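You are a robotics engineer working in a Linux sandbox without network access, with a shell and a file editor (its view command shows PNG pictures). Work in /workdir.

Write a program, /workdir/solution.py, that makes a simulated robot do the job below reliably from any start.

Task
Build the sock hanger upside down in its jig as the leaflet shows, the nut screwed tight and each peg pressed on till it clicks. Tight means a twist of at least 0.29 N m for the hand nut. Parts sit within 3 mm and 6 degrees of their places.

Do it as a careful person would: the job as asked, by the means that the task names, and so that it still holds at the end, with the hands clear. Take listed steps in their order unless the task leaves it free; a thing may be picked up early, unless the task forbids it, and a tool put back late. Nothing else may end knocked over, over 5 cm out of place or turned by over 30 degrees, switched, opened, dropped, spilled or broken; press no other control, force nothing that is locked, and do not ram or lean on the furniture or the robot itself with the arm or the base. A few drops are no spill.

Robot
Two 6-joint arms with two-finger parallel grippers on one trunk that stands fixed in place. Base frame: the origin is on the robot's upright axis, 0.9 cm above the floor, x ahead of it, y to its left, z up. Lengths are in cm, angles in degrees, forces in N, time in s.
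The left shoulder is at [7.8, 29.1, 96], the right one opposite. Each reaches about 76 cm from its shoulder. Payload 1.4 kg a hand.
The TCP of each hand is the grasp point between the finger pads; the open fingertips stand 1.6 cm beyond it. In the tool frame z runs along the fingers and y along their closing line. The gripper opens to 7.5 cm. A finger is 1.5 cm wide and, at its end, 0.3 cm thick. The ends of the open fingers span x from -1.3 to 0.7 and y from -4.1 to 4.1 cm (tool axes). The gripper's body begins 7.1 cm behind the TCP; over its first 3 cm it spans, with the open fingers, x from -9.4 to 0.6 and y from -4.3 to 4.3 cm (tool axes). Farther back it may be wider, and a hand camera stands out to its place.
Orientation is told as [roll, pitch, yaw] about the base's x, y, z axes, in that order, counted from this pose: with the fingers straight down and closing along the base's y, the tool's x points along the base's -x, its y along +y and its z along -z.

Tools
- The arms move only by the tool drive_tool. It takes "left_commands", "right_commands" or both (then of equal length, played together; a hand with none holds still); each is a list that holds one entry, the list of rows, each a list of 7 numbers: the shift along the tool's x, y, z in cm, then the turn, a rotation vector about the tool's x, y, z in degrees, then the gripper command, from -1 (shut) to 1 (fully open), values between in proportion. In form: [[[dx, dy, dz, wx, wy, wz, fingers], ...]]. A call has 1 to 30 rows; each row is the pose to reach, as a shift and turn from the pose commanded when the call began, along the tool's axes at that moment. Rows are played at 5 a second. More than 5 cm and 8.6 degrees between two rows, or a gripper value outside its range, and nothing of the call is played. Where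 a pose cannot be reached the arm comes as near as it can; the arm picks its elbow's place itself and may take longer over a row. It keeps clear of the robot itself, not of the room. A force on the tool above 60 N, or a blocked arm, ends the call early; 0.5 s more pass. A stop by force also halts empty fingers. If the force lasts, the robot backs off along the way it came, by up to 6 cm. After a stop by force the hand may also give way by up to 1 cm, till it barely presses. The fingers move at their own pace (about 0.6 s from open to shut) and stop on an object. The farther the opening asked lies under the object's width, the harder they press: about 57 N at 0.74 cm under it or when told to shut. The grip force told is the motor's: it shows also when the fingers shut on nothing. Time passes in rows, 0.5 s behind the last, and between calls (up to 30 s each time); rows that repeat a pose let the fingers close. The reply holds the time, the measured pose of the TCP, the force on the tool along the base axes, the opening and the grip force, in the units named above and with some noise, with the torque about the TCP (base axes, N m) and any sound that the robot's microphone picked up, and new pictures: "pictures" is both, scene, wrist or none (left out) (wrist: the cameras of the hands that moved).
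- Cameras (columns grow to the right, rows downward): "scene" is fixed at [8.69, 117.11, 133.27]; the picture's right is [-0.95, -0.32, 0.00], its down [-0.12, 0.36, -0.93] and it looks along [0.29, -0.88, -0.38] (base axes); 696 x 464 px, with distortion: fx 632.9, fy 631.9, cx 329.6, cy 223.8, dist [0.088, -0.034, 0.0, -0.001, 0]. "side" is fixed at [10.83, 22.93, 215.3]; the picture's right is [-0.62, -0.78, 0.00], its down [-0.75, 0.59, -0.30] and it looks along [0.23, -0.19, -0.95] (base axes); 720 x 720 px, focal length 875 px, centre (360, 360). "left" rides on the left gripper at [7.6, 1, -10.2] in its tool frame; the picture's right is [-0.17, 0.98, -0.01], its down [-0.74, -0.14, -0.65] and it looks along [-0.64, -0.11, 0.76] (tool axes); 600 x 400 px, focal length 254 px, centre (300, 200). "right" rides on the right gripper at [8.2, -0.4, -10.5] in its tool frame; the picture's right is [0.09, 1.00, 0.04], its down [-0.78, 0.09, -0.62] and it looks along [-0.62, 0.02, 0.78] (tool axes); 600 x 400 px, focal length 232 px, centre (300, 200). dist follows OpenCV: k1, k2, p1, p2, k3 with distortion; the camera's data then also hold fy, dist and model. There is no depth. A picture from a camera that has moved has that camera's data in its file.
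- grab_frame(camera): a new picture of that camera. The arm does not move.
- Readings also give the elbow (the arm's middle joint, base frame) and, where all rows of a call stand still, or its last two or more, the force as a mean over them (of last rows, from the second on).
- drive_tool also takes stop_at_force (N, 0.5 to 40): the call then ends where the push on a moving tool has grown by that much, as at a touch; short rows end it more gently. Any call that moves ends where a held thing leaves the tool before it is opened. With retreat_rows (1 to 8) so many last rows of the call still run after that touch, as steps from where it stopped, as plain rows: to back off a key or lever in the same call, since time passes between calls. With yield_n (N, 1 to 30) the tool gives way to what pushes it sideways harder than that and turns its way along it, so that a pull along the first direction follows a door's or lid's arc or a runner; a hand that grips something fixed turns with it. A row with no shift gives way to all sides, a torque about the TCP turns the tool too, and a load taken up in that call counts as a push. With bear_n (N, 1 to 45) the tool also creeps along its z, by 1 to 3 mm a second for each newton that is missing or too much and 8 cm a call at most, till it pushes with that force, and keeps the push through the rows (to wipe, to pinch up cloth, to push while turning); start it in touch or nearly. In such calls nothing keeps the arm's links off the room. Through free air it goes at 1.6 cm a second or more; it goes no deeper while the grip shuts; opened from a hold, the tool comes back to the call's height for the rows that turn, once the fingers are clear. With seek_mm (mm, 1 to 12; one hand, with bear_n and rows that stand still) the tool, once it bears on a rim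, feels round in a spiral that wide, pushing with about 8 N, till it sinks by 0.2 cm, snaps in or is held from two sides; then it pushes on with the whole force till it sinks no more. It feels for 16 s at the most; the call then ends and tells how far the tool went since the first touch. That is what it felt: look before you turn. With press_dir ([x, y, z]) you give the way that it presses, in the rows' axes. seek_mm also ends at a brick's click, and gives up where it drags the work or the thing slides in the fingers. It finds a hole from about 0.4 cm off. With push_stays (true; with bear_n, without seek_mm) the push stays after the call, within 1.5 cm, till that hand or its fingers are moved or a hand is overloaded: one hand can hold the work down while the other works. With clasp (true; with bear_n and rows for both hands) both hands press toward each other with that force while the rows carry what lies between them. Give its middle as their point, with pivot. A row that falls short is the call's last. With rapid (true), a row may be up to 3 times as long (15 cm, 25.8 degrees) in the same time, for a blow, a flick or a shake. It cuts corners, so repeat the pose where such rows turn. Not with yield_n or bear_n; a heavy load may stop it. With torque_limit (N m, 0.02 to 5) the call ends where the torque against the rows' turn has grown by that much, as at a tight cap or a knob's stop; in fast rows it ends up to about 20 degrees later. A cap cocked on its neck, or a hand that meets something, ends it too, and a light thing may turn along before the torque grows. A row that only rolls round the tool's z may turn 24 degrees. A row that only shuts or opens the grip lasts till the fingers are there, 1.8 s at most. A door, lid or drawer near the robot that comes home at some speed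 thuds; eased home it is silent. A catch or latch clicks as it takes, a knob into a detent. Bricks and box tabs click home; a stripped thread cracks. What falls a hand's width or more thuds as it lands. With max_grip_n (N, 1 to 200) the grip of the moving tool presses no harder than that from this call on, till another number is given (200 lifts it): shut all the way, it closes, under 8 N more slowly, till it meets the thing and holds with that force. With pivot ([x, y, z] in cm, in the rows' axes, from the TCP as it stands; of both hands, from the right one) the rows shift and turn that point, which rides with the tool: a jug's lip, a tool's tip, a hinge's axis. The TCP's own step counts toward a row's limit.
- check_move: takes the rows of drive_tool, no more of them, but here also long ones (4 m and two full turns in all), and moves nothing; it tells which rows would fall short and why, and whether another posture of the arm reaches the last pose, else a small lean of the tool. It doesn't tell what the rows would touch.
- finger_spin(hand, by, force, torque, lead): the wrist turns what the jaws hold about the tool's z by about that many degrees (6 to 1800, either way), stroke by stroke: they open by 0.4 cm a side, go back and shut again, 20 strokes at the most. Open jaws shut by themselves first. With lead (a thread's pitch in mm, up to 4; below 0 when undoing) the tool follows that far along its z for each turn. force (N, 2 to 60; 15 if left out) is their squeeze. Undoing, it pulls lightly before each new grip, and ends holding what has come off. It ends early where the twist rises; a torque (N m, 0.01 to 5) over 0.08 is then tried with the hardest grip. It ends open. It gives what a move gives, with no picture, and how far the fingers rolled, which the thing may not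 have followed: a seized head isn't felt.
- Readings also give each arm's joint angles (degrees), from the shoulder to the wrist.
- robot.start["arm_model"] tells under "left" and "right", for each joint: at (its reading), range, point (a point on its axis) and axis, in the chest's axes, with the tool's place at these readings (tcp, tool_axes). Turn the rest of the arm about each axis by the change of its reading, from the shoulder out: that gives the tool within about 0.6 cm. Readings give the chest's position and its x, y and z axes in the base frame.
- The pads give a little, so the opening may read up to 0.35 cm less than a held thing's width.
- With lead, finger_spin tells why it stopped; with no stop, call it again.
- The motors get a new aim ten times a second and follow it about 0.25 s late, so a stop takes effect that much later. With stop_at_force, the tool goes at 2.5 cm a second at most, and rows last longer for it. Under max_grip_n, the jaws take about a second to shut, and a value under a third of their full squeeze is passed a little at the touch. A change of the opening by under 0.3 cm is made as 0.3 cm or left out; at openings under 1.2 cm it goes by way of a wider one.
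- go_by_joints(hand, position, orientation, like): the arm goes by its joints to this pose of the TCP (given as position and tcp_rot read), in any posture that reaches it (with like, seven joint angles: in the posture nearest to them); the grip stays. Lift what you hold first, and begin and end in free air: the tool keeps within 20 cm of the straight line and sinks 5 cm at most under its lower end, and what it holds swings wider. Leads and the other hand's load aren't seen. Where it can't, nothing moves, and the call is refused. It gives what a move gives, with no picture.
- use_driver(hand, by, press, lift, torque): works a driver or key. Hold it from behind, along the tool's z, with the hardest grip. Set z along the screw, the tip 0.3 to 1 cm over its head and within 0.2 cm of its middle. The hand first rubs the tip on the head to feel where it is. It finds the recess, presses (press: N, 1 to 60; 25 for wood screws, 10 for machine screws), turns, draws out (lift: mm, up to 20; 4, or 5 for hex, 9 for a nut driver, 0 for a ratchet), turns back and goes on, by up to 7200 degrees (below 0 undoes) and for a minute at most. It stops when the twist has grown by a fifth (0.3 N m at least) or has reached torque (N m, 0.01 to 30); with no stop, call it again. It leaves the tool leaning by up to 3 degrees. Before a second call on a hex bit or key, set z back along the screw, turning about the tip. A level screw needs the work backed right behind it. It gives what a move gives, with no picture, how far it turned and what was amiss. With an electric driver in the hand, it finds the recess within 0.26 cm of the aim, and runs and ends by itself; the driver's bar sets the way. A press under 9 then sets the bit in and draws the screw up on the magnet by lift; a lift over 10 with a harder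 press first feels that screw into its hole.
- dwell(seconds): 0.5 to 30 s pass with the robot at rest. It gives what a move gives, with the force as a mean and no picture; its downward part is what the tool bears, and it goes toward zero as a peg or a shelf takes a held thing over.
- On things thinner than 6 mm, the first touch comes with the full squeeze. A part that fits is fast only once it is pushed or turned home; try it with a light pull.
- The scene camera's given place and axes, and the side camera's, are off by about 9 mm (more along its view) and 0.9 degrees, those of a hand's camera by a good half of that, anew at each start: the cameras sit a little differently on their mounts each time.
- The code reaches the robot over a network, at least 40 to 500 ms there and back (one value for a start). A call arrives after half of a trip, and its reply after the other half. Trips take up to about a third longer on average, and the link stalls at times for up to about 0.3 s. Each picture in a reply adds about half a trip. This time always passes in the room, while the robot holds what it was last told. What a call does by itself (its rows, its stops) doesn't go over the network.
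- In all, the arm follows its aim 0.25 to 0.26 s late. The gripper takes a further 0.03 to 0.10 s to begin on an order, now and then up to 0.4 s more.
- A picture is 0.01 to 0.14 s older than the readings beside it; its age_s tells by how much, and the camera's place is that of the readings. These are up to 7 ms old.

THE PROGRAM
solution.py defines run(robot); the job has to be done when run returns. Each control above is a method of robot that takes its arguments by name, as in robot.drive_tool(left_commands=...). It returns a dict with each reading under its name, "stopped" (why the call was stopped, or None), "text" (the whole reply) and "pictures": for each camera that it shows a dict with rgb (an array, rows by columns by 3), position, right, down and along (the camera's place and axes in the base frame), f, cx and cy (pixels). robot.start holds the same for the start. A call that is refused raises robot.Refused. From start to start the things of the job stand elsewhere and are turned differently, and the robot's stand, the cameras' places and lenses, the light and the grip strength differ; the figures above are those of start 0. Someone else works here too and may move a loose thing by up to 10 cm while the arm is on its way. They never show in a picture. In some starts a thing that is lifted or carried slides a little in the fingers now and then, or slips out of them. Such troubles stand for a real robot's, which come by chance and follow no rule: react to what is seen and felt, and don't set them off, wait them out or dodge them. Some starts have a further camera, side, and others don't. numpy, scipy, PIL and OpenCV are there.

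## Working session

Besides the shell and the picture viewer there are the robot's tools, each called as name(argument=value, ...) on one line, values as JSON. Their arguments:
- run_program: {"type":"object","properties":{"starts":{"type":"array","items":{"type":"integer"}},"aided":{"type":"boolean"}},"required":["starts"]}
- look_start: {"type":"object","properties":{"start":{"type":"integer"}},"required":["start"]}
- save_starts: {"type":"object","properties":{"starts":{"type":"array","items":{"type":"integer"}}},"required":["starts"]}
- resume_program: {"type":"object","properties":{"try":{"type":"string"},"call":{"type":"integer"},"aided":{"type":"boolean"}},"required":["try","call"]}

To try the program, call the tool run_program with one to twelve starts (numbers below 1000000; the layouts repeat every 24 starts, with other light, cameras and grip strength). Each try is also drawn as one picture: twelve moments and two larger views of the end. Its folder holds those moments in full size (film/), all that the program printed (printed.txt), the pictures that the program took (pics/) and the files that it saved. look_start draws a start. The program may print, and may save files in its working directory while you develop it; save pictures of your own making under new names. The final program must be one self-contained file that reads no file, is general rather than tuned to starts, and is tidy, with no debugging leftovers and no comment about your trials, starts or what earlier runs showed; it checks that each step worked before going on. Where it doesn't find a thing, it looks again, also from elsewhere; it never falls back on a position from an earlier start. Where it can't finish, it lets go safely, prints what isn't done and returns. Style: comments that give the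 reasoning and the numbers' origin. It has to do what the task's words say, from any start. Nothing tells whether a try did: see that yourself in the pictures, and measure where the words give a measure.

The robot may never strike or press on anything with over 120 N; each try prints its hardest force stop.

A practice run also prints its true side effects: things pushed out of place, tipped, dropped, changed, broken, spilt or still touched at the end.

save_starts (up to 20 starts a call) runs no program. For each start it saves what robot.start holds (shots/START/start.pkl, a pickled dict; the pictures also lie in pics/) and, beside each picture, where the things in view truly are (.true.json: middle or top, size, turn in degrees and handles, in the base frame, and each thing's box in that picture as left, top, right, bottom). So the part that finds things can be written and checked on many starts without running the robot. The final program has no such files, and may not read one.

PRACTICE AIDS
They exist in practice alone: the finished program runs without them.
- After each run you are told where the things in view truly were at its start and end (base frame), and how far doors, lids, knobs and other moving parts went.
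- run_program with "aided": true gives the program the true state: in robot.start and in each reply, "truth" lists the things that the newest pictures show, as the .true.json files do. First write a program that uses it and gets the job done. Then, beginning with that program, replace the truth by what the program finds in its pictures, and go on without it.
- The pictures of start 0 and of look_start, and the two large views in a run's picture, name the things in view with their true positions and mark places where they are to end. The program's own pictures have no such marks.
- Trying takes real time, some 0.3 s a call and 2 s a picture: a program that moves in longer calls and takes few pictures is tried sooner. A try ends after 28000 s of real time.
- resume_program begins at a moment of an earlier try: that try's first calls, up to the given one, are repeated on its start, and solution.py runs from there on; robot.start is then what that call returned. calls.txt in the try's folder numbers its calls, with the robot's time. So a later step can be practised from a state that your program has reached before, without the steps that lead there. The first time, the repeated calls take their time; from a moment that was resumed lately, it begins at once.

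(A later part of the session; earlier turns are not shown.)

```bash
cd /workdir && cat src/50_cell.py src/25_kit.py; grep -l "leant on" runs/*/dbg.txt; grep -h "leant on" runs/*/dbg.txt | cut -c1-300
```

```text
# ---------------------------------------------------------------------------
# The workplace: what stands where, keeping that up to date, and moving in it
# ---------------------------------------------------------------------------

PARTS = ("arm", "disc", "nut", "peg")
CLASH = 100.0  # costs from here on mean too little room


def crowding(room):
    """The cost of passing a thing with this share of the wanted room."""
    return CLASH * (1.4 - room) if room < 0.4 else max(0.0, 1 / room**2 - 0.25)


class Workplace:
    def __init__(self, robot):
        self.estimator = Estimator()
        self.things = self.estimator.things
        self.hands = [Hand(robot, side, self.estimator) for side in ("left", "right")]
        self.shelf = Thing("shelf", SHELF, "dark", pose(), scales=False)
        self.jig = self.hub = None

    @property
    def scale(self):
        return self.estimator.scale

    @property
    def table(self):
        return self.jig.position[2]

    def middle(self, thing):
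        return apply(thing.pose, thing.shape.middle * self.scale)

    def cloud(self, part):
        return apply(part.pose, CLOUDS[part.kind] * self.scale)

    def other(self, hand):
        return self.hands[hand is self.hands[0]]

    def screens(self):
        """All that can hide a thing from a camera."""
        return self.things + [self.shelf] + [piece for hand in self.hands for piece in (hand.fingers, hand.palm)]

    def fit(self, hand, picture, thing, slack=np.zeros((6, 6)), guess=()):
        fit = self.estimator.fit(hand.model, picture, thing, self.screens(), slack, guess)
        log_fit(hand, picture, fit)  #DBG
        return fit

    def track(self, hand, picture, thing, scatter=3, support=0.6):
        """Fit a known thing and believe the fit if it is sound; tells whether it was."""
        fit = self.fit(hand, picture, thing)
        sound = fit.support > support and fit.outline > (50 if fit.shown > 0.2 else 140) and fit.surprise < 6
        if sound:
            self.estimator.believe(hand.model, fit, scatter)
        return sound

    def look(self, hand, things):
        picture = hand.picture()
        return [self.track(hand, picture, thing) for thing in things]

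    def calibrate(self, hand):
        """Find a camera's place on its bracket from the fingers, seen wide open and nearly shut."""
        picture = hand.picture()
        fits = [self.fit(hand, picture, hand.fingers, guess=picture.pose[:3, 2] * depth) for depth in np.arange(-1.5, 1.6, 0.5)]
        best = max(fits, key=lambda fit: fit.support)
        if best.support > 0.6:  # weak evidence first: it only brings the guess near enough for the filter to be linear
            self.estimator.believe(hand.model, best, 30)
        self.track(hand, picture, hand.fingers)
        hand.grip(2.0, picture=True)
        self.look(hand, [hand.fingers])

    def cost_at(self, hand, links, gap, obstacles, load=None, margin=0.0):
        """How tight a posture is among the obstacles; load is a part and its pose in the tool."""
        tool, points, room = hand.points(links, gap)
        if load is not None:
            cloud = apply(tool @ load[1], CLOUDS[load[0].kind] * self.scale)
            points, room = np.vstack([points, cloud]), np.append(room, np.full(len(cloud), 0.4))
        cost = crowding(((points[:, 2] - self.table - margin) / room).min())
        for thing in obstacles:
            size = self.scale if thing.scales else 1.0
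            extra = margin + {"leaflet": 1.5, "shelf": 2.3, "berth": 10.0}.get(thing.kind, 0.0)  # these are known less well
            local = apply(inverse(thing.pose), points) / size
            near = norm(local - thing.shape.middle) < thing.shape.radius + 2 * room + extra
            if near.any():
                gaps = thing.shape.distances(local[near], 4 + extra) * size - extra
                loose = thing.kind in PARTS and not thing.mounted
                # A loose part may be brushed, though not trodden on.
                cost += min(crowding((gaps / room[near]).min()), 7 - 40 * min(gaps.min(), 0) if loose else math.inf)
        return cost

    def obstacles(self, hand, but=None):
        return [thing for thing in self.things if thing.holder is None and thing is not but] + [
            self.shelf, self.other(hand).berth]

    def route(self, hand, goal, gap):
        """A path of joint angles from where the hand is to the goal, as low as is clear of everything; and how tight it is."""
        obstacles, start = self.obstacles(hand), hand.model.links
        inside = np.array([JOINT_MIN + 5, JOINT_MAX - 5]) + start - hand.model.joints

        def cost(links, margin=0.0):
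            return self.cost_at(hand, links, gap, obstacles, hand.load, margin)

        def climb(links, height, drift):
            """Joint angles along a straight line up to a height above the table."""
            tool = chain(hand.side, links)[0]
            shift = turn(Z * links[0]) @ (*drift, max(0, self.table + height - tool[2, 3]))
            shares = np.linspace(0, 1, math.ceil(norm(shift) / 3.5) + 1)[1:]
            return [links] + [np.clip(solve_joints(hand.side, nudged(tool, shift * share)), *inside) for share in shares]

        ends = max(cost(start), cost(goal))
        least, path = 1.3 * CLASH, None
        for drift, height in itertools.product(((0, 0), (-5, 0), (5, 0), (0, 5), (0, -5)), (0, 9, 13, 16, 19, 23, 27)):
            up, down = climb(start, height, drift), climb(goal, height, drift)[::-1]
            count = int((np.abs(down[0] - up[-1]) / (2, 2, 3, 4, 5, 8)).max()) + 2
            # At speed the hand strays from its path by up to 2 cm. Out of a tight place it has to get; into one, it needn't.
            checks = itertools.chain((cost(links, 2.0 if count > 4 else 0.7) for links in np.linspace(up[-1], down[0], count)),
                                     (weight * (cost(links) - ends) for weight, way in ((1, up), (2, down[::-1]))
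                                      for a, b in zip(way, way[1:]) for links in np.linspace(a, b, 4)[1:]))
            worst = 0.0
            for value in checks:
                worst = max(worst, value)
                if worst >= least:
                    break
            else:
                least, path = worst, up[1:] + down
                if worst < 0.01:
                    break
        if path is None:
            raise Setback(f"no clear way for the {hand.side} arm")
        return path or [goal], least

    def travel(self, hand, goal, opening=None, picture=False):
        """Take a hand to these joint angles, after the other one has made room."""
        other = self.other(hand)
        if goal is not hand.park and not other.parked:
            self.travel(other, other.park)
        if goal is not hand.park:
            other.rest()
        hand.resync()
        path, tightness = self.route(hand, goal, hand.gap if opening is None else max(opening, hand.gap))
        hand.follow(path, opening=opening, picture=picture, pace=0.4 if tightness > 1 else 1.0)
        if norm((chain(hand.side, hand.model.links)[0] - chain(hand.side, goal)[0])[:3, 3]) > 1.5: dbg("  ARRIVED off by", (chain(hand.side, hand.model.links)[0] - chain(hand.side, goal)[0])[:3, 3], "tight %.1f" % tightness)  #DBG
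        if norm((chain(hand.side, hand.model.links)[0] - chain(hand.side, goal)[0])[:3, 3]) > 2.5:
            raise Setback(f"the {hand.side} arm was held up")


# ---------------------------------------------------------------------------
# The kit. Its dimensions were measured in close pictures from many sides, at
# the size at which a hanger arm is 14.4 cm long; the estimator finds the size
# of the kit at hand. Each part has its origin in the middle of its foot and z
# upward, as it will sit in the hanger.
# ---------------------------------------------------------------------------

PLATE = 0.8  # thickness of the jig's base and of the pin board
DECK = 7.6  # height of the jig's posts and of the hub's plate, on which the arms lie
PIN_RADIUS, PIN_HEIGHT, SCREW_HEIGHT = 2.86, 1.05, 3.1  # on the hub
ARM_HALF_WIDTH, ARM_HEIGHT, ARM_HOLE, ARM_STUDS = 0.75, 1.07, -6.065, {"yellow": -0.765, "blue": 5.98}
DISC_RADIUS, DISC_HEIGHT = 2.76, 0.8
NUT_RADIUS, NUT_HEIGHT = 1.31, 1.54
PEG_RADIUS, PEG_LENGTH = 0.805, 5.33
STUD_RADIUS, STUD_HEIGHT = 0.27, 0.91
LEAFLET_LEAN = 29
TABLE_GUESS = 74.0  # a usual table; it only starts the search, and the cameras find the true height


def stud(foot, x=0.0, y=0.0, height=STUD_HEIGHT, radius=STUD_RADIUS):
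    return lathe([(radius, foot), (radius, foot + height)], x, y, 12)


PEG_JAW = ([(0.46, 1.27), (0.74, 1.27), (0.57, 3.08), (0.21, 3.08)],
           [(0, 3.08), (0.57, 3.08), (0.635, 4.2), (0.32, PEG_LENGTH), (0, 4.98)])
SHAPES = {
    "jig": Shape([solid @ turn(Z * 45).T for solid in (box(-12.97, 12.97, -12.97, 12.97, 0, PLATE),
                                                       box(-3.81, 3.81, -3.81, 3.81, PLATE, 7.05))]
                 + four_times(box(9.7, 15.39, -1.1, 1.1, PLATE, DECK)), 0.6),
    "hub": Shape([lathe([(4.63, -0.39), (4.63, 0)], sides=64), lathe([(0.86, 0), (0.86, ARM_HEIGHT)]),
                  stud(ARM_HEIGHT, height=SCREW_HEIGHT - ARM_HEIGHT, radius=0.36)]
                 + four_times(stud(0, PIN_RADIUS, height=PIN_HEIGHT))
                 + four_times(box(1.95, 4.42, 0.845, 1.1, 0, 0.62)) + four_times(box(1.95, 4.42, -1.1, -0.845, 0, 0.62)),
                 0.27),
    "board": Shape([box(-8.15, 8.15, -8.15, 8.15, 0, PLATE)]
                   + [stud(PLATE, x, y, 0.7, 0.245) for x in (-5.48, 0, 5.48) for y in (-5.48, 0, 5.48)], 0.47),
    "leaflet": Shape([box(0, 0.3, -21, 21, 0, 30) @ turn(Y * LEAFLET_LEAN).T], 1.0),
    "arm": Shape([box(-7.2, 7.2, -ARM_HALF_WIDTH, ARM_HALF_WIDTH, 0, ARM_HEIGHT)]
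                 + [stud(ARM_HEIGHT, x) for x in ARM_STUDS.values()], 0.27, [circle(0.34, ARM_HEIGHT, ARM_HOLE, sides=12)]),
    "disc": Shape([lathe([(DISC_RADIUS, 0), (DISC_RADIUS, DISC_HEIGHT)], sides=48)], 0.27,
                  [circle(0.41, DISC_HEIGHT, sides=12)]),
    "nut": Shape([lathe([(NUT_RADIUS, 0), (NUT_RADIUS, 1.3), (1.17, NUT_HEIGHT)]), stud(NUT_HEIGHT)], 0.19),
    "peg": Shape([lathe([(PEG_RADIUS, 0), (PEG_RADIUS, 1.27)])]
                 + [slab([(side * x, z) for x, z in outline], 0.578) for side in (1, -1) for outline in PEG_JAW], 0.17),
}
CLOUDS = {kind: SHAPES[kind].cloud(0.5) for kind in ("arm", "disc", "nut", "peg")}

# The robot's own shapes, measured the same way. A finger's origin lies on its pad, level with the TCP.
FINGER_TIP, FINGER_WAIST = (-0.7, 0.54, 0, 0.283, 1.58), (-2.93, 0.535, 0.066, 0.75, -1.06)
FINGER_ROOT, FINGER_END = (-5.9, 0.595, 0.329, 2.337, -4.975), (-5.9, 0.595, 0.37, 2.52, -6.2)
SHUT_TIP = frustum((*FINGER_TIP[:2], -FINGER_TIP[3], *FINGER_TIP[3:]))[0]
PALM = Shape([box(-9.4, 0.7, -7, 7, -9, -5.7)], 5)  # as far as it hides things from its camera
SHELF = Shape([box(-9, 15, -42.5, 42.5, 79, 87.5), lathe([(5, 87), (5, 150)])], 5)  # the arms stand on it


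@functools.lru_cache(64)
def fingers_at(gap):
    solids = frustum(FINGER_TIP, FINGER_WAIST), frustum(FINGER_WAIST, FINGER_ROOT, FINGER_END)
    return Shape([(solid + Y * gap / 2) * (1, side, 1) for side in (1, -1) for solid in solids], 0.27)


runs/017_start5/dbg.txt
runs/025_start1/dbg.txt
   . t846.1 l move<pick [36.53 15.79 76.19] lag [-0.3  1.8 -0.8 -1.3  1.2  0.5] F [-5.9, 5.5, 4.2] gap 3.01  ['the left forearm leant on something, up to 7 N']
   . t847.4 l move<settle [36.59 15.87 76.09] lag [-0.4  1.7  1.   1.2  0.9  0.1] F [3.1, -2.7, 3.0] gap 3.01  ['the left forearm leant on something, up to 5 N']
   . t848.4 l move<settle [36.58 15.86 76.09] lag [-0.3  1.7  1.   1.4  0.4 -0.8] F [1.6, 0.1, 3.7] gap 3.01  ['the left forearm leant on something, up to 6 N']
   . t849.5 l move<settle [36.57 15.85 76.08] lag [-0.4  1.7  1.   1.3  0.3 -0.5] F [-4.0, 3.1, 4.3] gap 3.01  ['the left forearm leant on something, up to 5 N']
   . t850.7 l grip<pick<fill [36.55 15.86 76.08] lag [-0.4  1.7  1.   1.3  0.3 -0.5] F [-4.0, 3.5, 3.1] gap 1.11  ['the left forearm leant on something, up to 6 N']
   . t2534.2 r move<settle [73.55 -7.07 78.18] lag [-0.7  2.5 -1.8 -1.5  0.8 -1.2] F [-15.4, -4.3, 5.4] gap 0.0  ['the right forearm leant on something, up to 5 N', 'stops so far: 12']
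   . t2542.7 r rake<<genexpr> [72.13 -4.75 80.33] lag [ 0.2 -2.2  0.  -0.2 -0.8 -1.1] F [11.7, 3.7, -4.0] gap 0.0  ['the right forearm leant on something, up to 9 N', 'stops so far: 12']
   . t2562.0 r pulse<settle<rake [73.17 -6.11 77.91] lag [-0.4 -0.1 -0.6  1.4 -0.  -0. ] F [13.2, 4.8, -2.3] gap 0.0  ['the right forearm leant on something, up to 4 N', 'stops so far: 12']
   . t2563.1 r pulse<settle<rake [73.06 -6.14 77.76] lag [-0.4 -0.1 -0.6  0.5  0.1 -0.1] F [3.0, 1.6, -2.0] gap 0.0  ['the right forearm leant on something, up to 4 N', 'stops so far: 12']
```

```bash
cd /workdir && cat src/40_hand.py
```

```text
# ---------------------------------------------------------------------------
# A hand: its motion, its readings and the room that it takes up
# ---------------------------------------------------------------------------

class Setback(Exception):
    """A step did not work; the job looks again and tries anew."""


def tool_reading(reply, side):
    axes = Rotation.from_euler("xyz", reply[side + "_tcp_rot"], degrees=True).as_matrix()
    return pose(reply[side + "_position"], axes @ DOWN)


def finger_points():
    """Points on the +y finger, each with the room it wants: little at the tip, which the camera guides."""
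    out = []
    for z in (1.58, 1.15, 0.6, 0.0, -0.6, -1.3, -2.2, -3.1, -4.0, -5.3, -6.3):
        far = np.interp(z, (-5.3, -4.0, -1.06, 1.58), (-9.4, -5.6, -2.93, -0.7))
        inner, outer = (np.interp(z, (-5.0, -1.06, 1.58), ys) for ys in ((0.33, 0.07, 0.0), (2.4, 0.75, 0.28)))
        room = np.interp(z, (-5.3, 0.0, 1.58), (0.7, 0.3, 0.22))
        out += [(x, y, z, room) for x in np.linspace(far, 0.55, 3 if z > 1 else 5 if z > -1 else 8) for y in (inner, outer)]
    return np.array(out)


def body_points(camera):
    """The same for the gripper's body, its motor, and the camera on its rod; round parts count as balls."""
    palm = [(x, y, z, 0.8) for x in np.linspace(-9.4, 0.6, 8) for y in np.linspace(-4.3, 4.3, 7) for z in (-7.1, -9.3)]
    motor = [(x, y, z, 1.0) for z in range(-20, -9, 2) for x, y, _ in circle(3.0, 0, -4.4, sides=10)]
    middle = camera[:3, 3] - camera[:3, 2]
    cube = [(*(middle + camera[:3, :3] @ corner), 1.2) for corner in itertools.product((-1.2, 0, 1.2), repeat=3)]
    rod = [(x, middle[1], middle[2], 1.8) for x in np.linspace(0, middle[0], 6)]
    return np.array(palm + motor + cube + rod)


class Hand:
    OPEN = 7.5
    # Measured on the robot: a joint trails its command by about this much before friction lets it
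    # move, downward and upward, and this is its stiffness in N cm per degree.
    LEAD = np.array([[-0.4, -1.8, -1.2, -1.4, -1.0, -0.95], [0.35, 1.35, 0.95, 1.2, 1.05, 0.9]])
    STIFFNESS = np.array([80, 80, 80, 10, 10, 10]) * 100 * RAD
    PULSE_GAIN = np.array([0.25, 0.5, 0.5, 0.38, 0.28, 0.38])  # the share of a one-row pulse, beyond the lead, that it follows
    PULSE_SCATTER = np.array([0.09, 0.25, 0.25, 0.14, 0.08, 0.1])
    FINGER_POINTS = finger_points()

    def __init__(self, robot, side, estimator):
        self.robot, self.side, self.estimator = robot, side, estimator
        view = robot.start["pictures"][side]
        u, _, v = np.linalg.svd(np.transpose([view["right"], view["down"], view["along"]]))
        self.model = estimator.add_arm(side, inverse(tool_reading(robot.start, side)) @ pose(view["position"], u @ v))
        self.gains = white_balance(view["rgb"])
        self.fingers = Thing("fingers", fingers_at(self.OPEN), "dark", pose(), self.model, False)
        self.palm = Thing("palm", PALM, "dark", pose(), self.model, False)
        self.body = body_points(self.model.bracket)
        self.park = np.array([60 if side == "left" else -60, -12, 14, 80, 0, 0.0])  # folded, out to its side
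        self.berth = Thing("berth", PALM, "dark", chain(side, self.park)[0], scales=False)
        self.friction, self.held, self.opening = self.LEAD.copy(), None, self.OPEN
        self.strayed = self.heard_snap = False
        self.threshold = 1.2 * self.LEAD  # the pulse that just moves a joint
        self.read(robot.start)
        self.aim = self.model.joints.copy()

    @property
    def parked(self):
        return np.abs(self.model.links - self.park).max() < 8

    @property
    def load(self):
        return self.held and (self.held, self.held.frame)

    @property
    def lead(self):
        return self.lead_at(self.model.joints)

    def lead_at(self, joints):
        """The shoulder's friction grows with its load, that is, with how far out the wrist stands."""
        reach = max(norm((chain(self.side, joints)[1][4] - MOUNT[self.side])[:2]), 22)
        return self.friction + np.outer((-0.042, 0.027), np.eye(6)[1]) * (reach - 40)

    def learn(self, moved, share):
        """Correct the leads by how far the joints trail that have just moved up (1) or down (-1), unless one is held back."""
        excess = (self.aim - self.model.joints - self.lead) * (moved == [[-1], [1]])
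        if (excess * moved).max() < 1.0:
            self.friction = np.clip(self.friction + share * np.clip(excess, -0.7, 0.7), self.LEAD - 0.6, self.LEAD + 0.6)

    def read(self, reply):
        self.reply, self.gap = reply, reply[self.side + "_finger_gap"]
        self.heard_snap |= "snap" in reply["text"]
        self.estimator.arm_moved(self.model, solve_joints(self.side, tool_reading(reply, self.side)))
        self.fingers.shape = fingers_at(self.gap)
        log_call(self, reply)  #DBG

    def points(self, links, gap):
        """The tool's pose at these joint angles, points on the hand and forearm, and the room each wants."""
        tool, pivots, axes = chain(self.side, links)
        finger = self.FINGER_POINTS + (0, gap / 2, 0, 0)
        local = np.vstack([finger, finger * (1, -1, 1, 1), self.body])
        balls = np.vstack([pivots[4], pivots[4] + 5 * axes[4], np.linspace(pivots[2], pivots[3], 5)])
        skin = (balls[:, None] + 4 * np.vstack([np.eye(3), -np.eye(3)])).reshape(-1, 3)
        points = apply(self.model.mount, np.vstack([apply(tool, local[:, :3]), skin]))
        return self.model.mount @ tool, points, np.append(local[:, 3], np.full(len(skin), 1.5))

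    def play(self, aims, opening=None, picture=False, pace=1.0, **options):
        """Command a series of motor angles, in rows short enough for the robot."""
        self.opening = self.opening if opening is None else min(opening, self.OPEN)
        steps = []
        for last, aim in zip([self.aim, *aims], aims):
            for count in itertools.count(1):
                between = np.linspace(last, aim, count + 1)
                tools = [chain(self.side, joints)[0] for joints in between]
                moves = [inverse(a) @ b for a, b in zip(tools, tools[1:])]
                if all(norm(m[:3, 3]) < 4.7 * pace and np.trace(m) > 2 + 2 * math.cos(7.8 * pace * RAD) for m in moves):
                    break
            steps += zip(between[1:], tools[1:])
        while steps:
            start, rows = inverse(chain(self.side, self.aim)[0]), []
            while steps and len(rows) < 30 and (not rows or norm(rows[-1][3:6]) < 100):
                self.aim, tool = steps.pop(0)
                move = start @ tool
                rows.append([float(value) for value in (*move[:3, 3], *turn_of(move[:3, :3]), 2 * self.opening / self.OPEN - 1)])
            if picture and not steps:
                options["pictures"] = "wrist"
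            self.read(self.robot.drive_tool(**{self.side + "_commands": [rows]}, **options))
            if self.reply["stopped"] or "out of reach" in self.reply["text"]:
                self.aim, self.strayed = self.model.joints.copy(), True
                raise Setback(f"the {self.side} arm stopped: {self.reply['stopped'] or 'out of reach'}")

    def resync(self):
        """After a stop the commanded pose is unknown; an absolute move to where the hand is makes it known."""
        if self.strayed:
            self.aim, self.strayed = self.model.joints.copy(), False
            with contextlib.suppress(self.robot.Refused):
                self.read(self.robot.go_by_joints(hand=self.side, position=self.reply[self.side + "_position"],
                                                  orientation=self.reply[self.side + "_tcp_rot"]))

    def follow(self, path, share=1.0, free=True, **options):
        """Take the joints along a path of true angles, leading each by what its friction holds back."""
        before = last = self.model.joints
        lead, aims = self.aim - before, []
        for links in path:
            joints = self.model.joints_for(links)
            step = joints - last
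            # A joint that is to rest gets half its lead, so that the motors' noise doesn't shift it.
            lead, former = np.where(np.abs(step) > 0.05, share * np.where(step < 0, *self.lead_at(joints)), lead / 2), lead
            if not aims or np.abs(lead - former).max() > 1.5:
                aims.append(last + 0.8 * lead)
            aims.append(joints + lead)
            last = joints
        aims = list(np.clip(aims, JOINT_MIN, JOINT_MAX))
        final = np.abs(aims[-1] - aims[-2]).max()
        if final > 3:  # slow down at the end, or the arm would coast past
            aims.insert(-1, aims[-1] + (aims[-2] - aims[-1]) / final)
        self.play(aims, **options)
        went = self.model.joints - before
        log_lead(self, went, step)  #DBG
        if free:  # or else what the hand touches has held the joints back too
            self.learn(np.sign(step) * (np.minimum(went * np.sign(step), np.abs(step)) > 0.25), 0.15)

    def move(self, tool, **options):
        """Move the tool straight to a pose."""
        start = self.model.pose
        shift, spin = tool[:3, 3] - start[:3, 3], turn_of(tool[:3, :3] @ start[:3, :3].T)
        count = int(max(norm(shift) / 2.5, norm(spin) / 7)) + 1
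        self.follow([self.model.links_for(nudged(start, shift * k / count, spin * k / count))
                     for k in range(1, count + 1)], **options)

    def settle(self, tool, within, tries=4):
        """Correct by the readings till the fingertips are where the pose puts them; height counts half."""
        weights = np.diag([1, 1, 0.5])
        for _ in range(tries):
            at = apply(self.model.pose, Z)
            miss = weights @ (apply(tool, Z) - at)
            if norm(miss) < within:
                break
            if norm(miss) > 0.7:
                self.move(tool, share=0.9)
            else:
                self.pulse(self.small_step(weights @ jacobian(self.side, self.model.links, at)[:3], miss))

    def small_step(self, effects, miss):
        """A step of the joints that makes up for a miss. Each joint that moves adds scatter, so few are used."""
        options = []
        for used in map(list, itertools.chain(*(itertools.combinations(range(6), n + 1) for n in range(len(miss))))):
            wanted = np.zeros(6)
            wanted[used] = np.linalg.lstsq(np.vstack([effects[:, used], 0.02 * np.eye(len(used))]), np.pad(miss, (0, len(used))), rcond=None)[0]
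            scatter = (self.PULSE_SCATTER * ramp(np.abs(wanted), 0.02, 0.06) + 0.3 * np.abs(wanted)) * norm(effects.T)
            options.append((norm(np.hstack([scatter, 2 * (miss - effects @ wanted), 0.05 * wanted])), wanted))
        wanted = min(options, key=lambda option: option[0])[1]
        return wanted / max(1, norm(wanted))

    def pulse(self, wanted):
        """Make small steps by a short pulse, which the joints follow only in part: that is finer than a steady command."""
        before, way = self.model.joints, ((wanted > 0).astype(int), np.arange(6))
        share = ramp(np.abs(wanted), 0.02, 0.06)
        self.play([before + share * self.threshold[way] + wanted / self.PULSE_GAIN, before + wanted + self.lead.mean(0)])
        short = wanted - (self.model.joints - before)
        self.threshold[way] += share * np.clip(0.4 * short / self.PULSE_GAIN, -0.3, 0.3)
        self.threshold = self.LEAD * np.clip(self.threshold / self.LEAD, 0.6, 2.4)
        dbg('     pulse want', wanted, 'got', self.model.joints - before)  #DBG

    def lift(self, step):
        """Raise the hand a little by the shoulder alone; friction holds the other joints just where they are."""
        before = self.model.joints
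        aim = before + self.lead.mean(0)
        aim[1] = before[1] + self.lead[0, 1] - step
        self.play([aim])
        self.learn(-np.eye(6)[1], 0.5)

    def line_up(self, point, target, within):
        """Bring a point of the tool to where the shoulder alone will let it down on the target."""
        for count in range(10):
            at = apply(self.model.pose, point)
            rates = jacobian(self.side, self.model.links, at)[:3]
            landing = np.eye(3)[:2] - np.outer(rates[:2, 1] / rates[2, 1], Z)
            miss = landing @ (target - at)
            dbg('     line', -miss, 'air %.2f' % (at - target)[2])  #DBG
            wanted = self.small_step(landing @ rates, miss)
            air = (at - target)[2] + min(rates[2] @ wanted, 0)
            if air < 0.1:
                self.lift((air - 0.3) / rates[2, 1])
            elif norm(miss) > within + 0.003 * count:
                self.pulse(wanted)
            else:
                break

    def shaken(self, aim, strength):
        """Rows that shake the wrist about a command: that frees its friction, so a part can centre itself."""
        return [aim + strength * self.LEAD[1] * (0, 0, 0, pitch, swivel, pitch) for pitch, swivel in
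                ((1, 0), (-1, 1), (1, -1), (-1, 1), (0, -1), (0, 0))]

    def land(self, point, target):
        """Let a point of the tool down by the shoulder, till it bears on the target or has dropped past it."""
        at = apply(self.model.pose, point)
        middle = self.model.joints + self.lead.mean(0)
        down = np.eye(6)[1] * (self.lead[1, 1] + ((target - at)[2] - 0.7) / jacobian(self.side, self.model.links, at)[2, 1])
        # The wrist leans against the landing, but by less than would move it in the air.
        brace = np.clip(self.push_offset(at, -Z * 2), 0.6 * self.lead[0], 0.6 * self.lead[1]) * (0, 0, 0, 1, 1, 1)
        self.play([middle + 0.5 * down, middle + down, middle + down + brace])
        for _ in range(3):  # where friction has held the shoulder back, go on for as long as the point sinks
            height = apply(self.model.pose, point)[2]
            if height > target[2] + 0.12:
                self.play([self.aim + 0.45 * np.eye(6)[1]])
            if apply(self.model.pose, point)[2] > height - 0.05 and height < target[2] + 0.6:
                break

    def sink(self, point, force, depth, strength, rub=0):
        """Push a point of the tool straight down with a light force, shaking the wrist.

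        With rub, it first rubs along the closing line with that force, and twists by as many degrees, while the push grows.
        """
        joints, tool, at = self.model.joints, self.model.pose, apply(self.model.pose, point)
        step = self.model.links_for(nudged(tool, -Z * depth)) - self.model.links
        lead = np.where(step < 0, *self.lead) * ramp(np.abs(step), 0, 0.2) * (0, 1, 1, 0.5, 0, 0)
        down, across = step + lead + self.push_offset(at, -Z * force), self.push_offset(at, tool[:3, 1] * rub)
        twist = self.model.links_for(pose(at, turn(Z * rub)) @ pose(-at) @ tool) - self.model.links
        rubbing = [joints + down * (0.35 + 0.04 * row) + across * math.sin(1.3 * row) + twist * math.sin(0.8 * row) for row in range(16 * (rub > 0))]
        self.play(rubbing + [joints + down] + self.shaken(joints + down, strength), picture=True)

    def push_offset(self, point, force):
        """How far beyond their angles the joints must be commanded to press with a force at a point."""
        return jacobian(self.side, self.model.links, point)[:3].T @ force / RAD / self.STIFFNESS

    def strongest_push(self, point, force, leans):
        """The offsets that press down with a force, or None: the robot counts a tool that trails by 40 degrees as blocked.

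        A push that leans outward, along the fingers, bends the soft wrist less.
        """
        outward = unit((point - MOUNT[self.side]) * (1, 1, 0))
        offsets = (self.push_offset(point, force * (outward * math.tan(lean * RAD) - Z)) for lean in leans)
        return next((offset for offset in offsets if norm(offset @ chain(self.side, self.model.links)[2]) < 40), None)

    def turn_till(self, path, twist):
        """Turn clockwise step by step till it takes this twist (N cm); tells whether it did.

        Only the wrist's last joint is asked: the others' friction is far greater than the twist.
        """
        for links in path:
            self.follow([links])
            dbg("     twist %.0f" % (self.STIFFNESS * (self.aim - self.model.joints - self.lead[1]))[5])  #DBG
            if (self.STIFFNESS * (self.aim - self.model.joints - self.lead[1]))[5] > twist:
                return True
        return False

    def relax(self):
        """Command the joints to where they are, so that they push no more."""
        self.resync()
        with contextlib.suppress(Setback):
            self.play([self.model.joints + self.lead.mean(0)])
        self.resync()

    def rest(self):
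        """A stop of the other arm sets this one's command to its readings too; so make it that already."""
        self.resync()
        if np.abs(self.aim - self.model.joints).max() > 0.3:
            self.play([self.model.joints])

    def grip(self, opening, picture=False):
        self.play([self.aim] * 2, opening, picture)

    def picture(self):
        data = self.reply["pictures"].get(self.side) or self.robot.grab_frame(camera=self.side)["pictures"][self.side]
        picture = Picture(data, self.gains, self.model)
        picture.hidden = picture.mask([self.fingers, self.palm], 1.0, 3)
        return picture
```

```bash
cd /workdir && cat src/60_plan.py
```

```text
# ---------------------------------------------------------------------------
# Planning. The arms reach far only with the fingers leaning outward, and a
# lying peg has to end upright, so one grip often can't take a part to its
# seat. Then the part is laid on a free spot and gripped anew, by either hand.
# ---------------------------------------------------------------------------

PAD = np.array([(x, 0, z) for z in np.arange(-0.5, 1.6, 0.1) for x in np.arange(0.5, -0.7 + 0.845 * (z - 1.58), -0.1)])
PAD_LENGTH = 2.6  # of a finger, level, as far as it comes down beside a part
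SPARE = 1.3  # the fingers open this much wider than a part
# A lying peg's level frame (x toward its jaws, z up) in its own, where x is the side that is up.
LYING = pose(axes=np.array([Z, -Y, X]).T)
ALL_ROUND = range(0, 360, 15)
# How the fingers may come down askew on a part: turned about the upright, and leaning sideways.
SKEWS = {kind: list(itertools.product(yaws, leans)) for kind, yaws, leans in (
    ("arm", range(-40, 41, 20), [0]), ("peg", range(-50, 51, 10), (-15, 0, 15)), ("disc", ALL_ROUND, [0]), ("nut", ALL_ROUND, [0]))}


class Grasp:
    """A tool pose in a part's frame, with the pads' patch between two heights centred on x.

    The pads turn the part till their closing line has only those of the part's axes in it that square names.
    """

    def __init__(self, x, low, high, yaw, tilt, width, cost, final=True, square=(1, 1, 0), frame=np.eye(4)):
        axes = tool_axes(yaw, tilt)
        pad = PAD @ axes.T
        lift = low - pad[:, 2].min() + 0.08
        middle = pad[pad[:, 2] + lift < high].mean(0)
        self.pinch, self.from_pinch = frame @ pose(X * x), pose((-middle[0], -middle[1], lift), axes)
        self.tool = self.pinch @ self.from_pinch
        self.tilt, self.width, self.final, self.square, self.along = tilt, width, final, square, yaw % 180 == 0
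        self.cost = cost + 0.4 * ((tilt - 10) / 40)**2
        self.label = (x, low, yaw, tilt)  #DBG

    def askew(self, kind, yaw, lean):
        """For fingers that come down askew: the tool's pose, the part's width between them, and the added cost.

        A long part swings round as they shut. Of leaning fingers, the lower one is to stand on the floor.
        """
        span, cost = self.width, 0.0
        if kind in ("arm", "peg") and (yaw or lean):
            span = (span + PAD_LENGTH * math.sin(abs(yaw) * RAD)) / math.cos(yaw * RAD)
            cost = (abs(yaw) / 12)**1.6 * (1 + (kind == "arm")) + abs(lean) / 4 if self.along else math.inf
        lift = max((span + SPARE + 0.6) / 2 * math.sin(abs(lean) * RAD) - 0.35, 0)
        return self.pinch @ pose(Z * lift, turn(Z * yaw) @ turn(X * lean)) @ self.from_pinch, span, cost


def grasps_for(kind):
    tilts = (-32, -24, -12, 0, 12, 24, 34, 44)
    if kind == "arm":
        body = [Grasp(x, 0.22, ARM_HEIGHT, yaw, tilt, 2 * ARM_HALF_WIDTH, cost + 0.3 * (yaw != 0), abs(x) < 3, Y)
                for x, cost in ((-2.4, 0), (0.6, 0.7), (-4.2, 1.5), (3.6, 1.5)) for yaw in (0, 180) for tilt in tilts]
        return body + [Grasp(ARM_STUDS["yellow"], ARM_HEIGHT + 0.15, ARM_HEIGHT + STUD_HEIGHT, yaw, tilt, 2 * STUD_RADIUS, 6, False)
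                       for yaw in (-120, -90, -60, 60, 90, 120) for tilt in (20, 32, 44)]
    if kind == "peg":
        across = [Grasp(x, low, 0.6, yaw, tilt, 2 * PEG_RADIUS, cost, low < -0.3 and x > 2.5, frame=LYING)
                  for x, low, cost in ((2.85, -0.47, 0), (3.7, -0.42, 1.0), (0.8, -0.55, 2.0), (2.6, 0.15, 6.0))
                  for yaw in (0, 180) for tilt in tilts + (-38, 48)]
        return across + [Grasp(PEG_LENGTH / 2, -0.32, 0.4, yaw + off, tilt, PEG_LENGTH, 3 + abs(off) / 5, False, (1, 1, 1), LYING)
                         for yaw in (90, -90) for off in (0, -15, 15) for tilt in (-20, 0, 20, 34, 44)]
    width, high = (2 * DISC_RADIUS, DISC_HEIGHT) if kind == "disc" else (2 * NUT_RADIUS, 1.3)
    return [Grasp(0, 0.2 if kind == "disc" else 0.3, high, 0, tilt, width, 0) for tilt in tilts]


GRASPS = {kind: grasps_for(kind) for kind in PARTS}
# Held by its end so, an arm stands out ahead on the camera's side, and hangs upright from a tool that leans far out.
STICK_GRASPS = [grasp for grasp in GRASPS["arm"] if not grasp.final and grasp.tilt < -20 and inverse(grasp.tool)[0, 3] > 0]


@functools.lru_cache
def approaches(kind):
    """The tool poses, widths and costs of Grasp.askew, as tables by skew and grasp."""
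    table = [[grasp.askew(kind, *skew) for grasp in GRASPS[kind]] for skew in SKEWS[kind]]
    return [np.array([[entry[k] for entry in row] for row in table]) for k in range(3)]


def bearing(part):
    """The frame that a loose part's grasps refer to: its own, but a peg's roll is left out."""
    if part.kind != "peg":
        return part.pose
    along = part.pose[:3, 2]
    level = unit(np.cross(along, Z))
    return pose(part.position, np.array([np.cross(level, along), level, along]).T)


# One carry: a hand grips a part and takes it to the tool pose end: on a seat, on the table if seat is None, and
# nowhere if end is None too. Of the cost of the part's whole way, risk is the share of this first grip.
Leg = collections.namedtuple("Leg", "cost risk hand part grasp skew end seat")


class Seat:
    """A part's place on the thing that carries it."""

    def __init__(self, base, frame):
        self.base, self.frame, self.part = base, frame, None
        self.fast = self.tried = False  # whether the part is home for good, and whether that has been tried

    def pose(self, scale):
        return self.base.pose @ pose(self.frame[:3, 3] * scale, self.frame[:3, :3])


class Planner:
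    REGRIP = 4.0  # the cost of laying a part down on the way

    def __init__(self, place):
        self.place = place
        self.mistrust = collections.Counter()  # added costs of what has failed lately

    def free_table(self, things):
        """A map, in centimetres with the robot in its middle, of the room to these things and the known ground's rim."""
        free = np.zeros((240, 240), np.uint8)
        cv2.fillConvexPoly(free, cv2.convexHull(np.int32(self.place.ground + 120.5)), 1)
        free = cv2.dilate(free, np.ones((3, 3), np.uint8))
        for thing in things:
            for corners in thing.shape.corners:
                cv2.fillConvexPoly(free, cv2.convexHull(np.int32(apply(thing.pose, corners * self.place.scale)[:, :2] + 120.5)), 0)
        return cv2.distanceTransform(free, cv2.DIST_L2, 5).T

    def spots(self, part):
        """Poses on the bare table, with their costs."""
        place = self.place
        free = self.free_table(thing for thing in place.things if thing is not part)
        rest = {"peg": turn(Y * 3) @ LYING[:3, :3].T}.get(part.kind, np.eye(3))
        grid = np.array(list(itertools.product(range(20, 70, 4), range(-68, 69, 4))))
        frames, costs = [], []
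        for yaw in range(0, 360, 30):
            axes = turn(Z * yaw) @ rest
            points = CLOUDS[part.kind] * place.scale @ axes.T
            origins = grid - points[:, :2].mean(0)
            cells = np.int32(origins[:, None] + points[:, :2] + 120.5)
            for origin, room in zip(origins, free[cells[..., 0], cells[..., 1]].min(1)):
                if room > 1.9:
                    frames.append(pose((*origin, place.table - points[:, 2].min()), axes))
                    costs.append(4 / min(room, 7))
        return frames, costs

    def cost_of(self, hand, tool, gaps, obstacles, load=None):
        """The cost of coming down on a pose from above with the first gap between the fingers, and of the others there."""
        worst = 0.0
        for rise, gap in [(0, gap) for gap in gaps] + [(1.5, gaps[0]), (3.5, gaps[0])]:
            links = hand.model.links_for(nudged(tool, Z * rise))
            if joint_room(hand.model.joints_for(links)) < 2:
                return math.inf
            worst = max(worst, self.place.cost_at(hand, links, min(gap, hand.OPEN), obstacles, load))
            if worst >= CLASH:
                return math.inf
        return worst

    def spot_for(self, hand):
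        """A pose of the tool that lays the held part on the table, however it sits in the fingers."""
        part = hand.held
        frames, costs = self.spots(part)
        grip = inverse(part.frame)
        if part.kind == "peg":  # any side of it may be up
            grip = pose(axes=turn(-Z * heading(-grip[:3, 2]))) @ grip
        tools = np.reshape(frames, (-1, 4, 4)) @ grip
        room = joint_room(hand.model.links_for(tools))
        order = np.argsort(costs + 6 / np.clip(room, 0.01, 25) + norm(tools[:, :3, 3] - part.position) / 40)[:40]
        totals = [self.cost_of(hand, tools[k], [hand.gap + SPARE], self.place.obstacles(hand)) + rank / 20 for rank, k in enumerate(order)]
        return tools[order[np.argmin(totals)]]

    def roofed(self, part, ghosts):
        """Whether a part would catch on the hanger if it were lifted straight up."""
        place = self.place
        above = place.cloud(part) * (1, 1, 0) + Z * place.hub.position[2]
        return any(thing.shape.distances(apply(inverse(thing.pose), above) / place.scale, 1).min() < 0.3
                   for thing in (*place.things, *ghosts) if thing.mounted)

    def plan(self, part, seats, relays, ghosts=(), direct=True, wielder=None):
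        """The first leg of the cheapest way to one of the seats, or into the hand that is to wield it as a stick; or None.

        Costs start as reach alone; the costly check for room is made only for what lies on the best way so far.
        """
        place, kind = self.place, part.kind
        grasps, skews = GRASPS[kind], SKEWS[kind]
        grips = list(itertools.product(place.hands, grasps))
        lying = nudged(bearing(part), Z * max(place.table - place.cloud(part)[:, 2].min(), 0))  # whatever the estimate's error
        goals = [(seat, seat.pose(place.scale) @ pose(axes=turn(Z * yaw))) for seat in seats for yaw in ((0,) if kind == "arm" else ALL_ROUND)]
        goals = goals or [(None, lying)]
        spots, spot_costs = self.spots(part) if relays else ([], [])
        # One row for each skew at the start, then for each goal, then for each spot; one column for each grip.
        starts, spans, tolls = approaches(kind)
        ends = np.array([frame for _, frame in goals] + spots)[:, None] @ np.array([grasp.tool for grasp in grasps])
        tools = np.concatenate([lying @ starts, ends])
        is_start, is_goal, is_spot = np.split(np.arange(len(tools)), (len(skews), len(skews) + len(goals)))
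        links = np.concatenate([hand.model.links_for(tools) for hand in place.hands], 1)
        room = joint_room(links)
        costs = np.where(room < 2, np.inf, 6 / np.clip(room, 2, 25) + 1.5 * ramp(np.abs(links[..., 4]), 45, 80))
        costs += [(grasp.cost + self.mistrust[hand, grasp]) / 2 for hand, grasp in grips]
        costs[is_start] += np.tile(tolls, 2) + 10 * self.roofed(part, ghosts)
        costs[is_goal] += [0 if grasp.final else np.inf for _, grasp in grips]
        costs[is_spot] += np.reshape(spot_costs, (-1, 1))
        unchecked, haste = np.ones(costs.shape, bool), 0.5
        if wielder:
            costs[is_goal] = [0 if hand is wielder and grasp in STICK_GRASPS else np.inf for hand, grasp in grips]
            unchecked[is_goal] = False
        for _ in range(2500):
            # The longer the search, the more it favours what it has checked already.
            way = self.cheapest(costs + unchecked * haste, is_start, is_goal, is_spot, direct)
            if way is None:
                return None
            fresh = [step for step in way if unchecked[step]]
            if not fresh:
                (start, grip), (end, _) = way[:2]
                hand, grasp = grips[grip]
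                total = sum(costs[step] for step in way) + self.REGRIP * (len(way) / 2 - 1)
                seat = goals[end - len(skews)][0] if len(way) == 2 else None
                tool = None if wielder and len(way) == 2 else tools[end, grip % len(grasps)]
                return Leg(total, costs[start, grip], hand, part, grasp, skews[start], tool, seat)
            for row, grip in fresh:
                hand, grasp = grips[grip]
                span = spans[row, grip % len(grasps)] if row in is_start else grasp.width
                obstacles = place.obstacles(hand, part) + ([] if row in is_goal else list(ghosts))
                gaps = span * place.scale + SPARE, grasp.width * place.scale
                costs[row, grip] += self.cost_of(hand, tools[row, grip % len(grasps)], gaps, obstacles)
                unchecked[row, grip] = False
                if costs[row, grip] == math.inf:
                    break
            else:
                haste += 0.05
        return None

    def cheapest(self, costs, starts, goals, spots, direct):
        """The cheapest chain of (row, grip) pairs from a start to a goal, with up to three regrips."""
        grips = np.arange(costs.shape[1])
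        first, last = starts[costs[starts].argmin(0)], goals[costs[goals].argmin(0)]
        to_go, stages, best, way = costs[last, grips], [], math.inf, None
        for regrips in range(4 if len(spots) else 1):
            if regrips:
                onward = costs[spots] + to_go
                via = costs[spots] + onward.min(1)[:, None] + self.REGRIP
                to_go = via.min(0)
                stages.insert(0, (via.argmin(0), onward.argmin(1)))
            totals = costs[first, grips] + to_go
            if totals.min() < best and (regrips or direct):
                best, grip = totals.min(), totals.argmin()
                way = [(first[grip], grip)]
                for spot_of, grip_of in stages:
                    spot = spot_of[grip]
                    way += [(spots[spot], grip), (spots[spot], grip_of[spot])]
                    grip = grip_of[spot]
                way.append((last[grip], grip))
        return way
```

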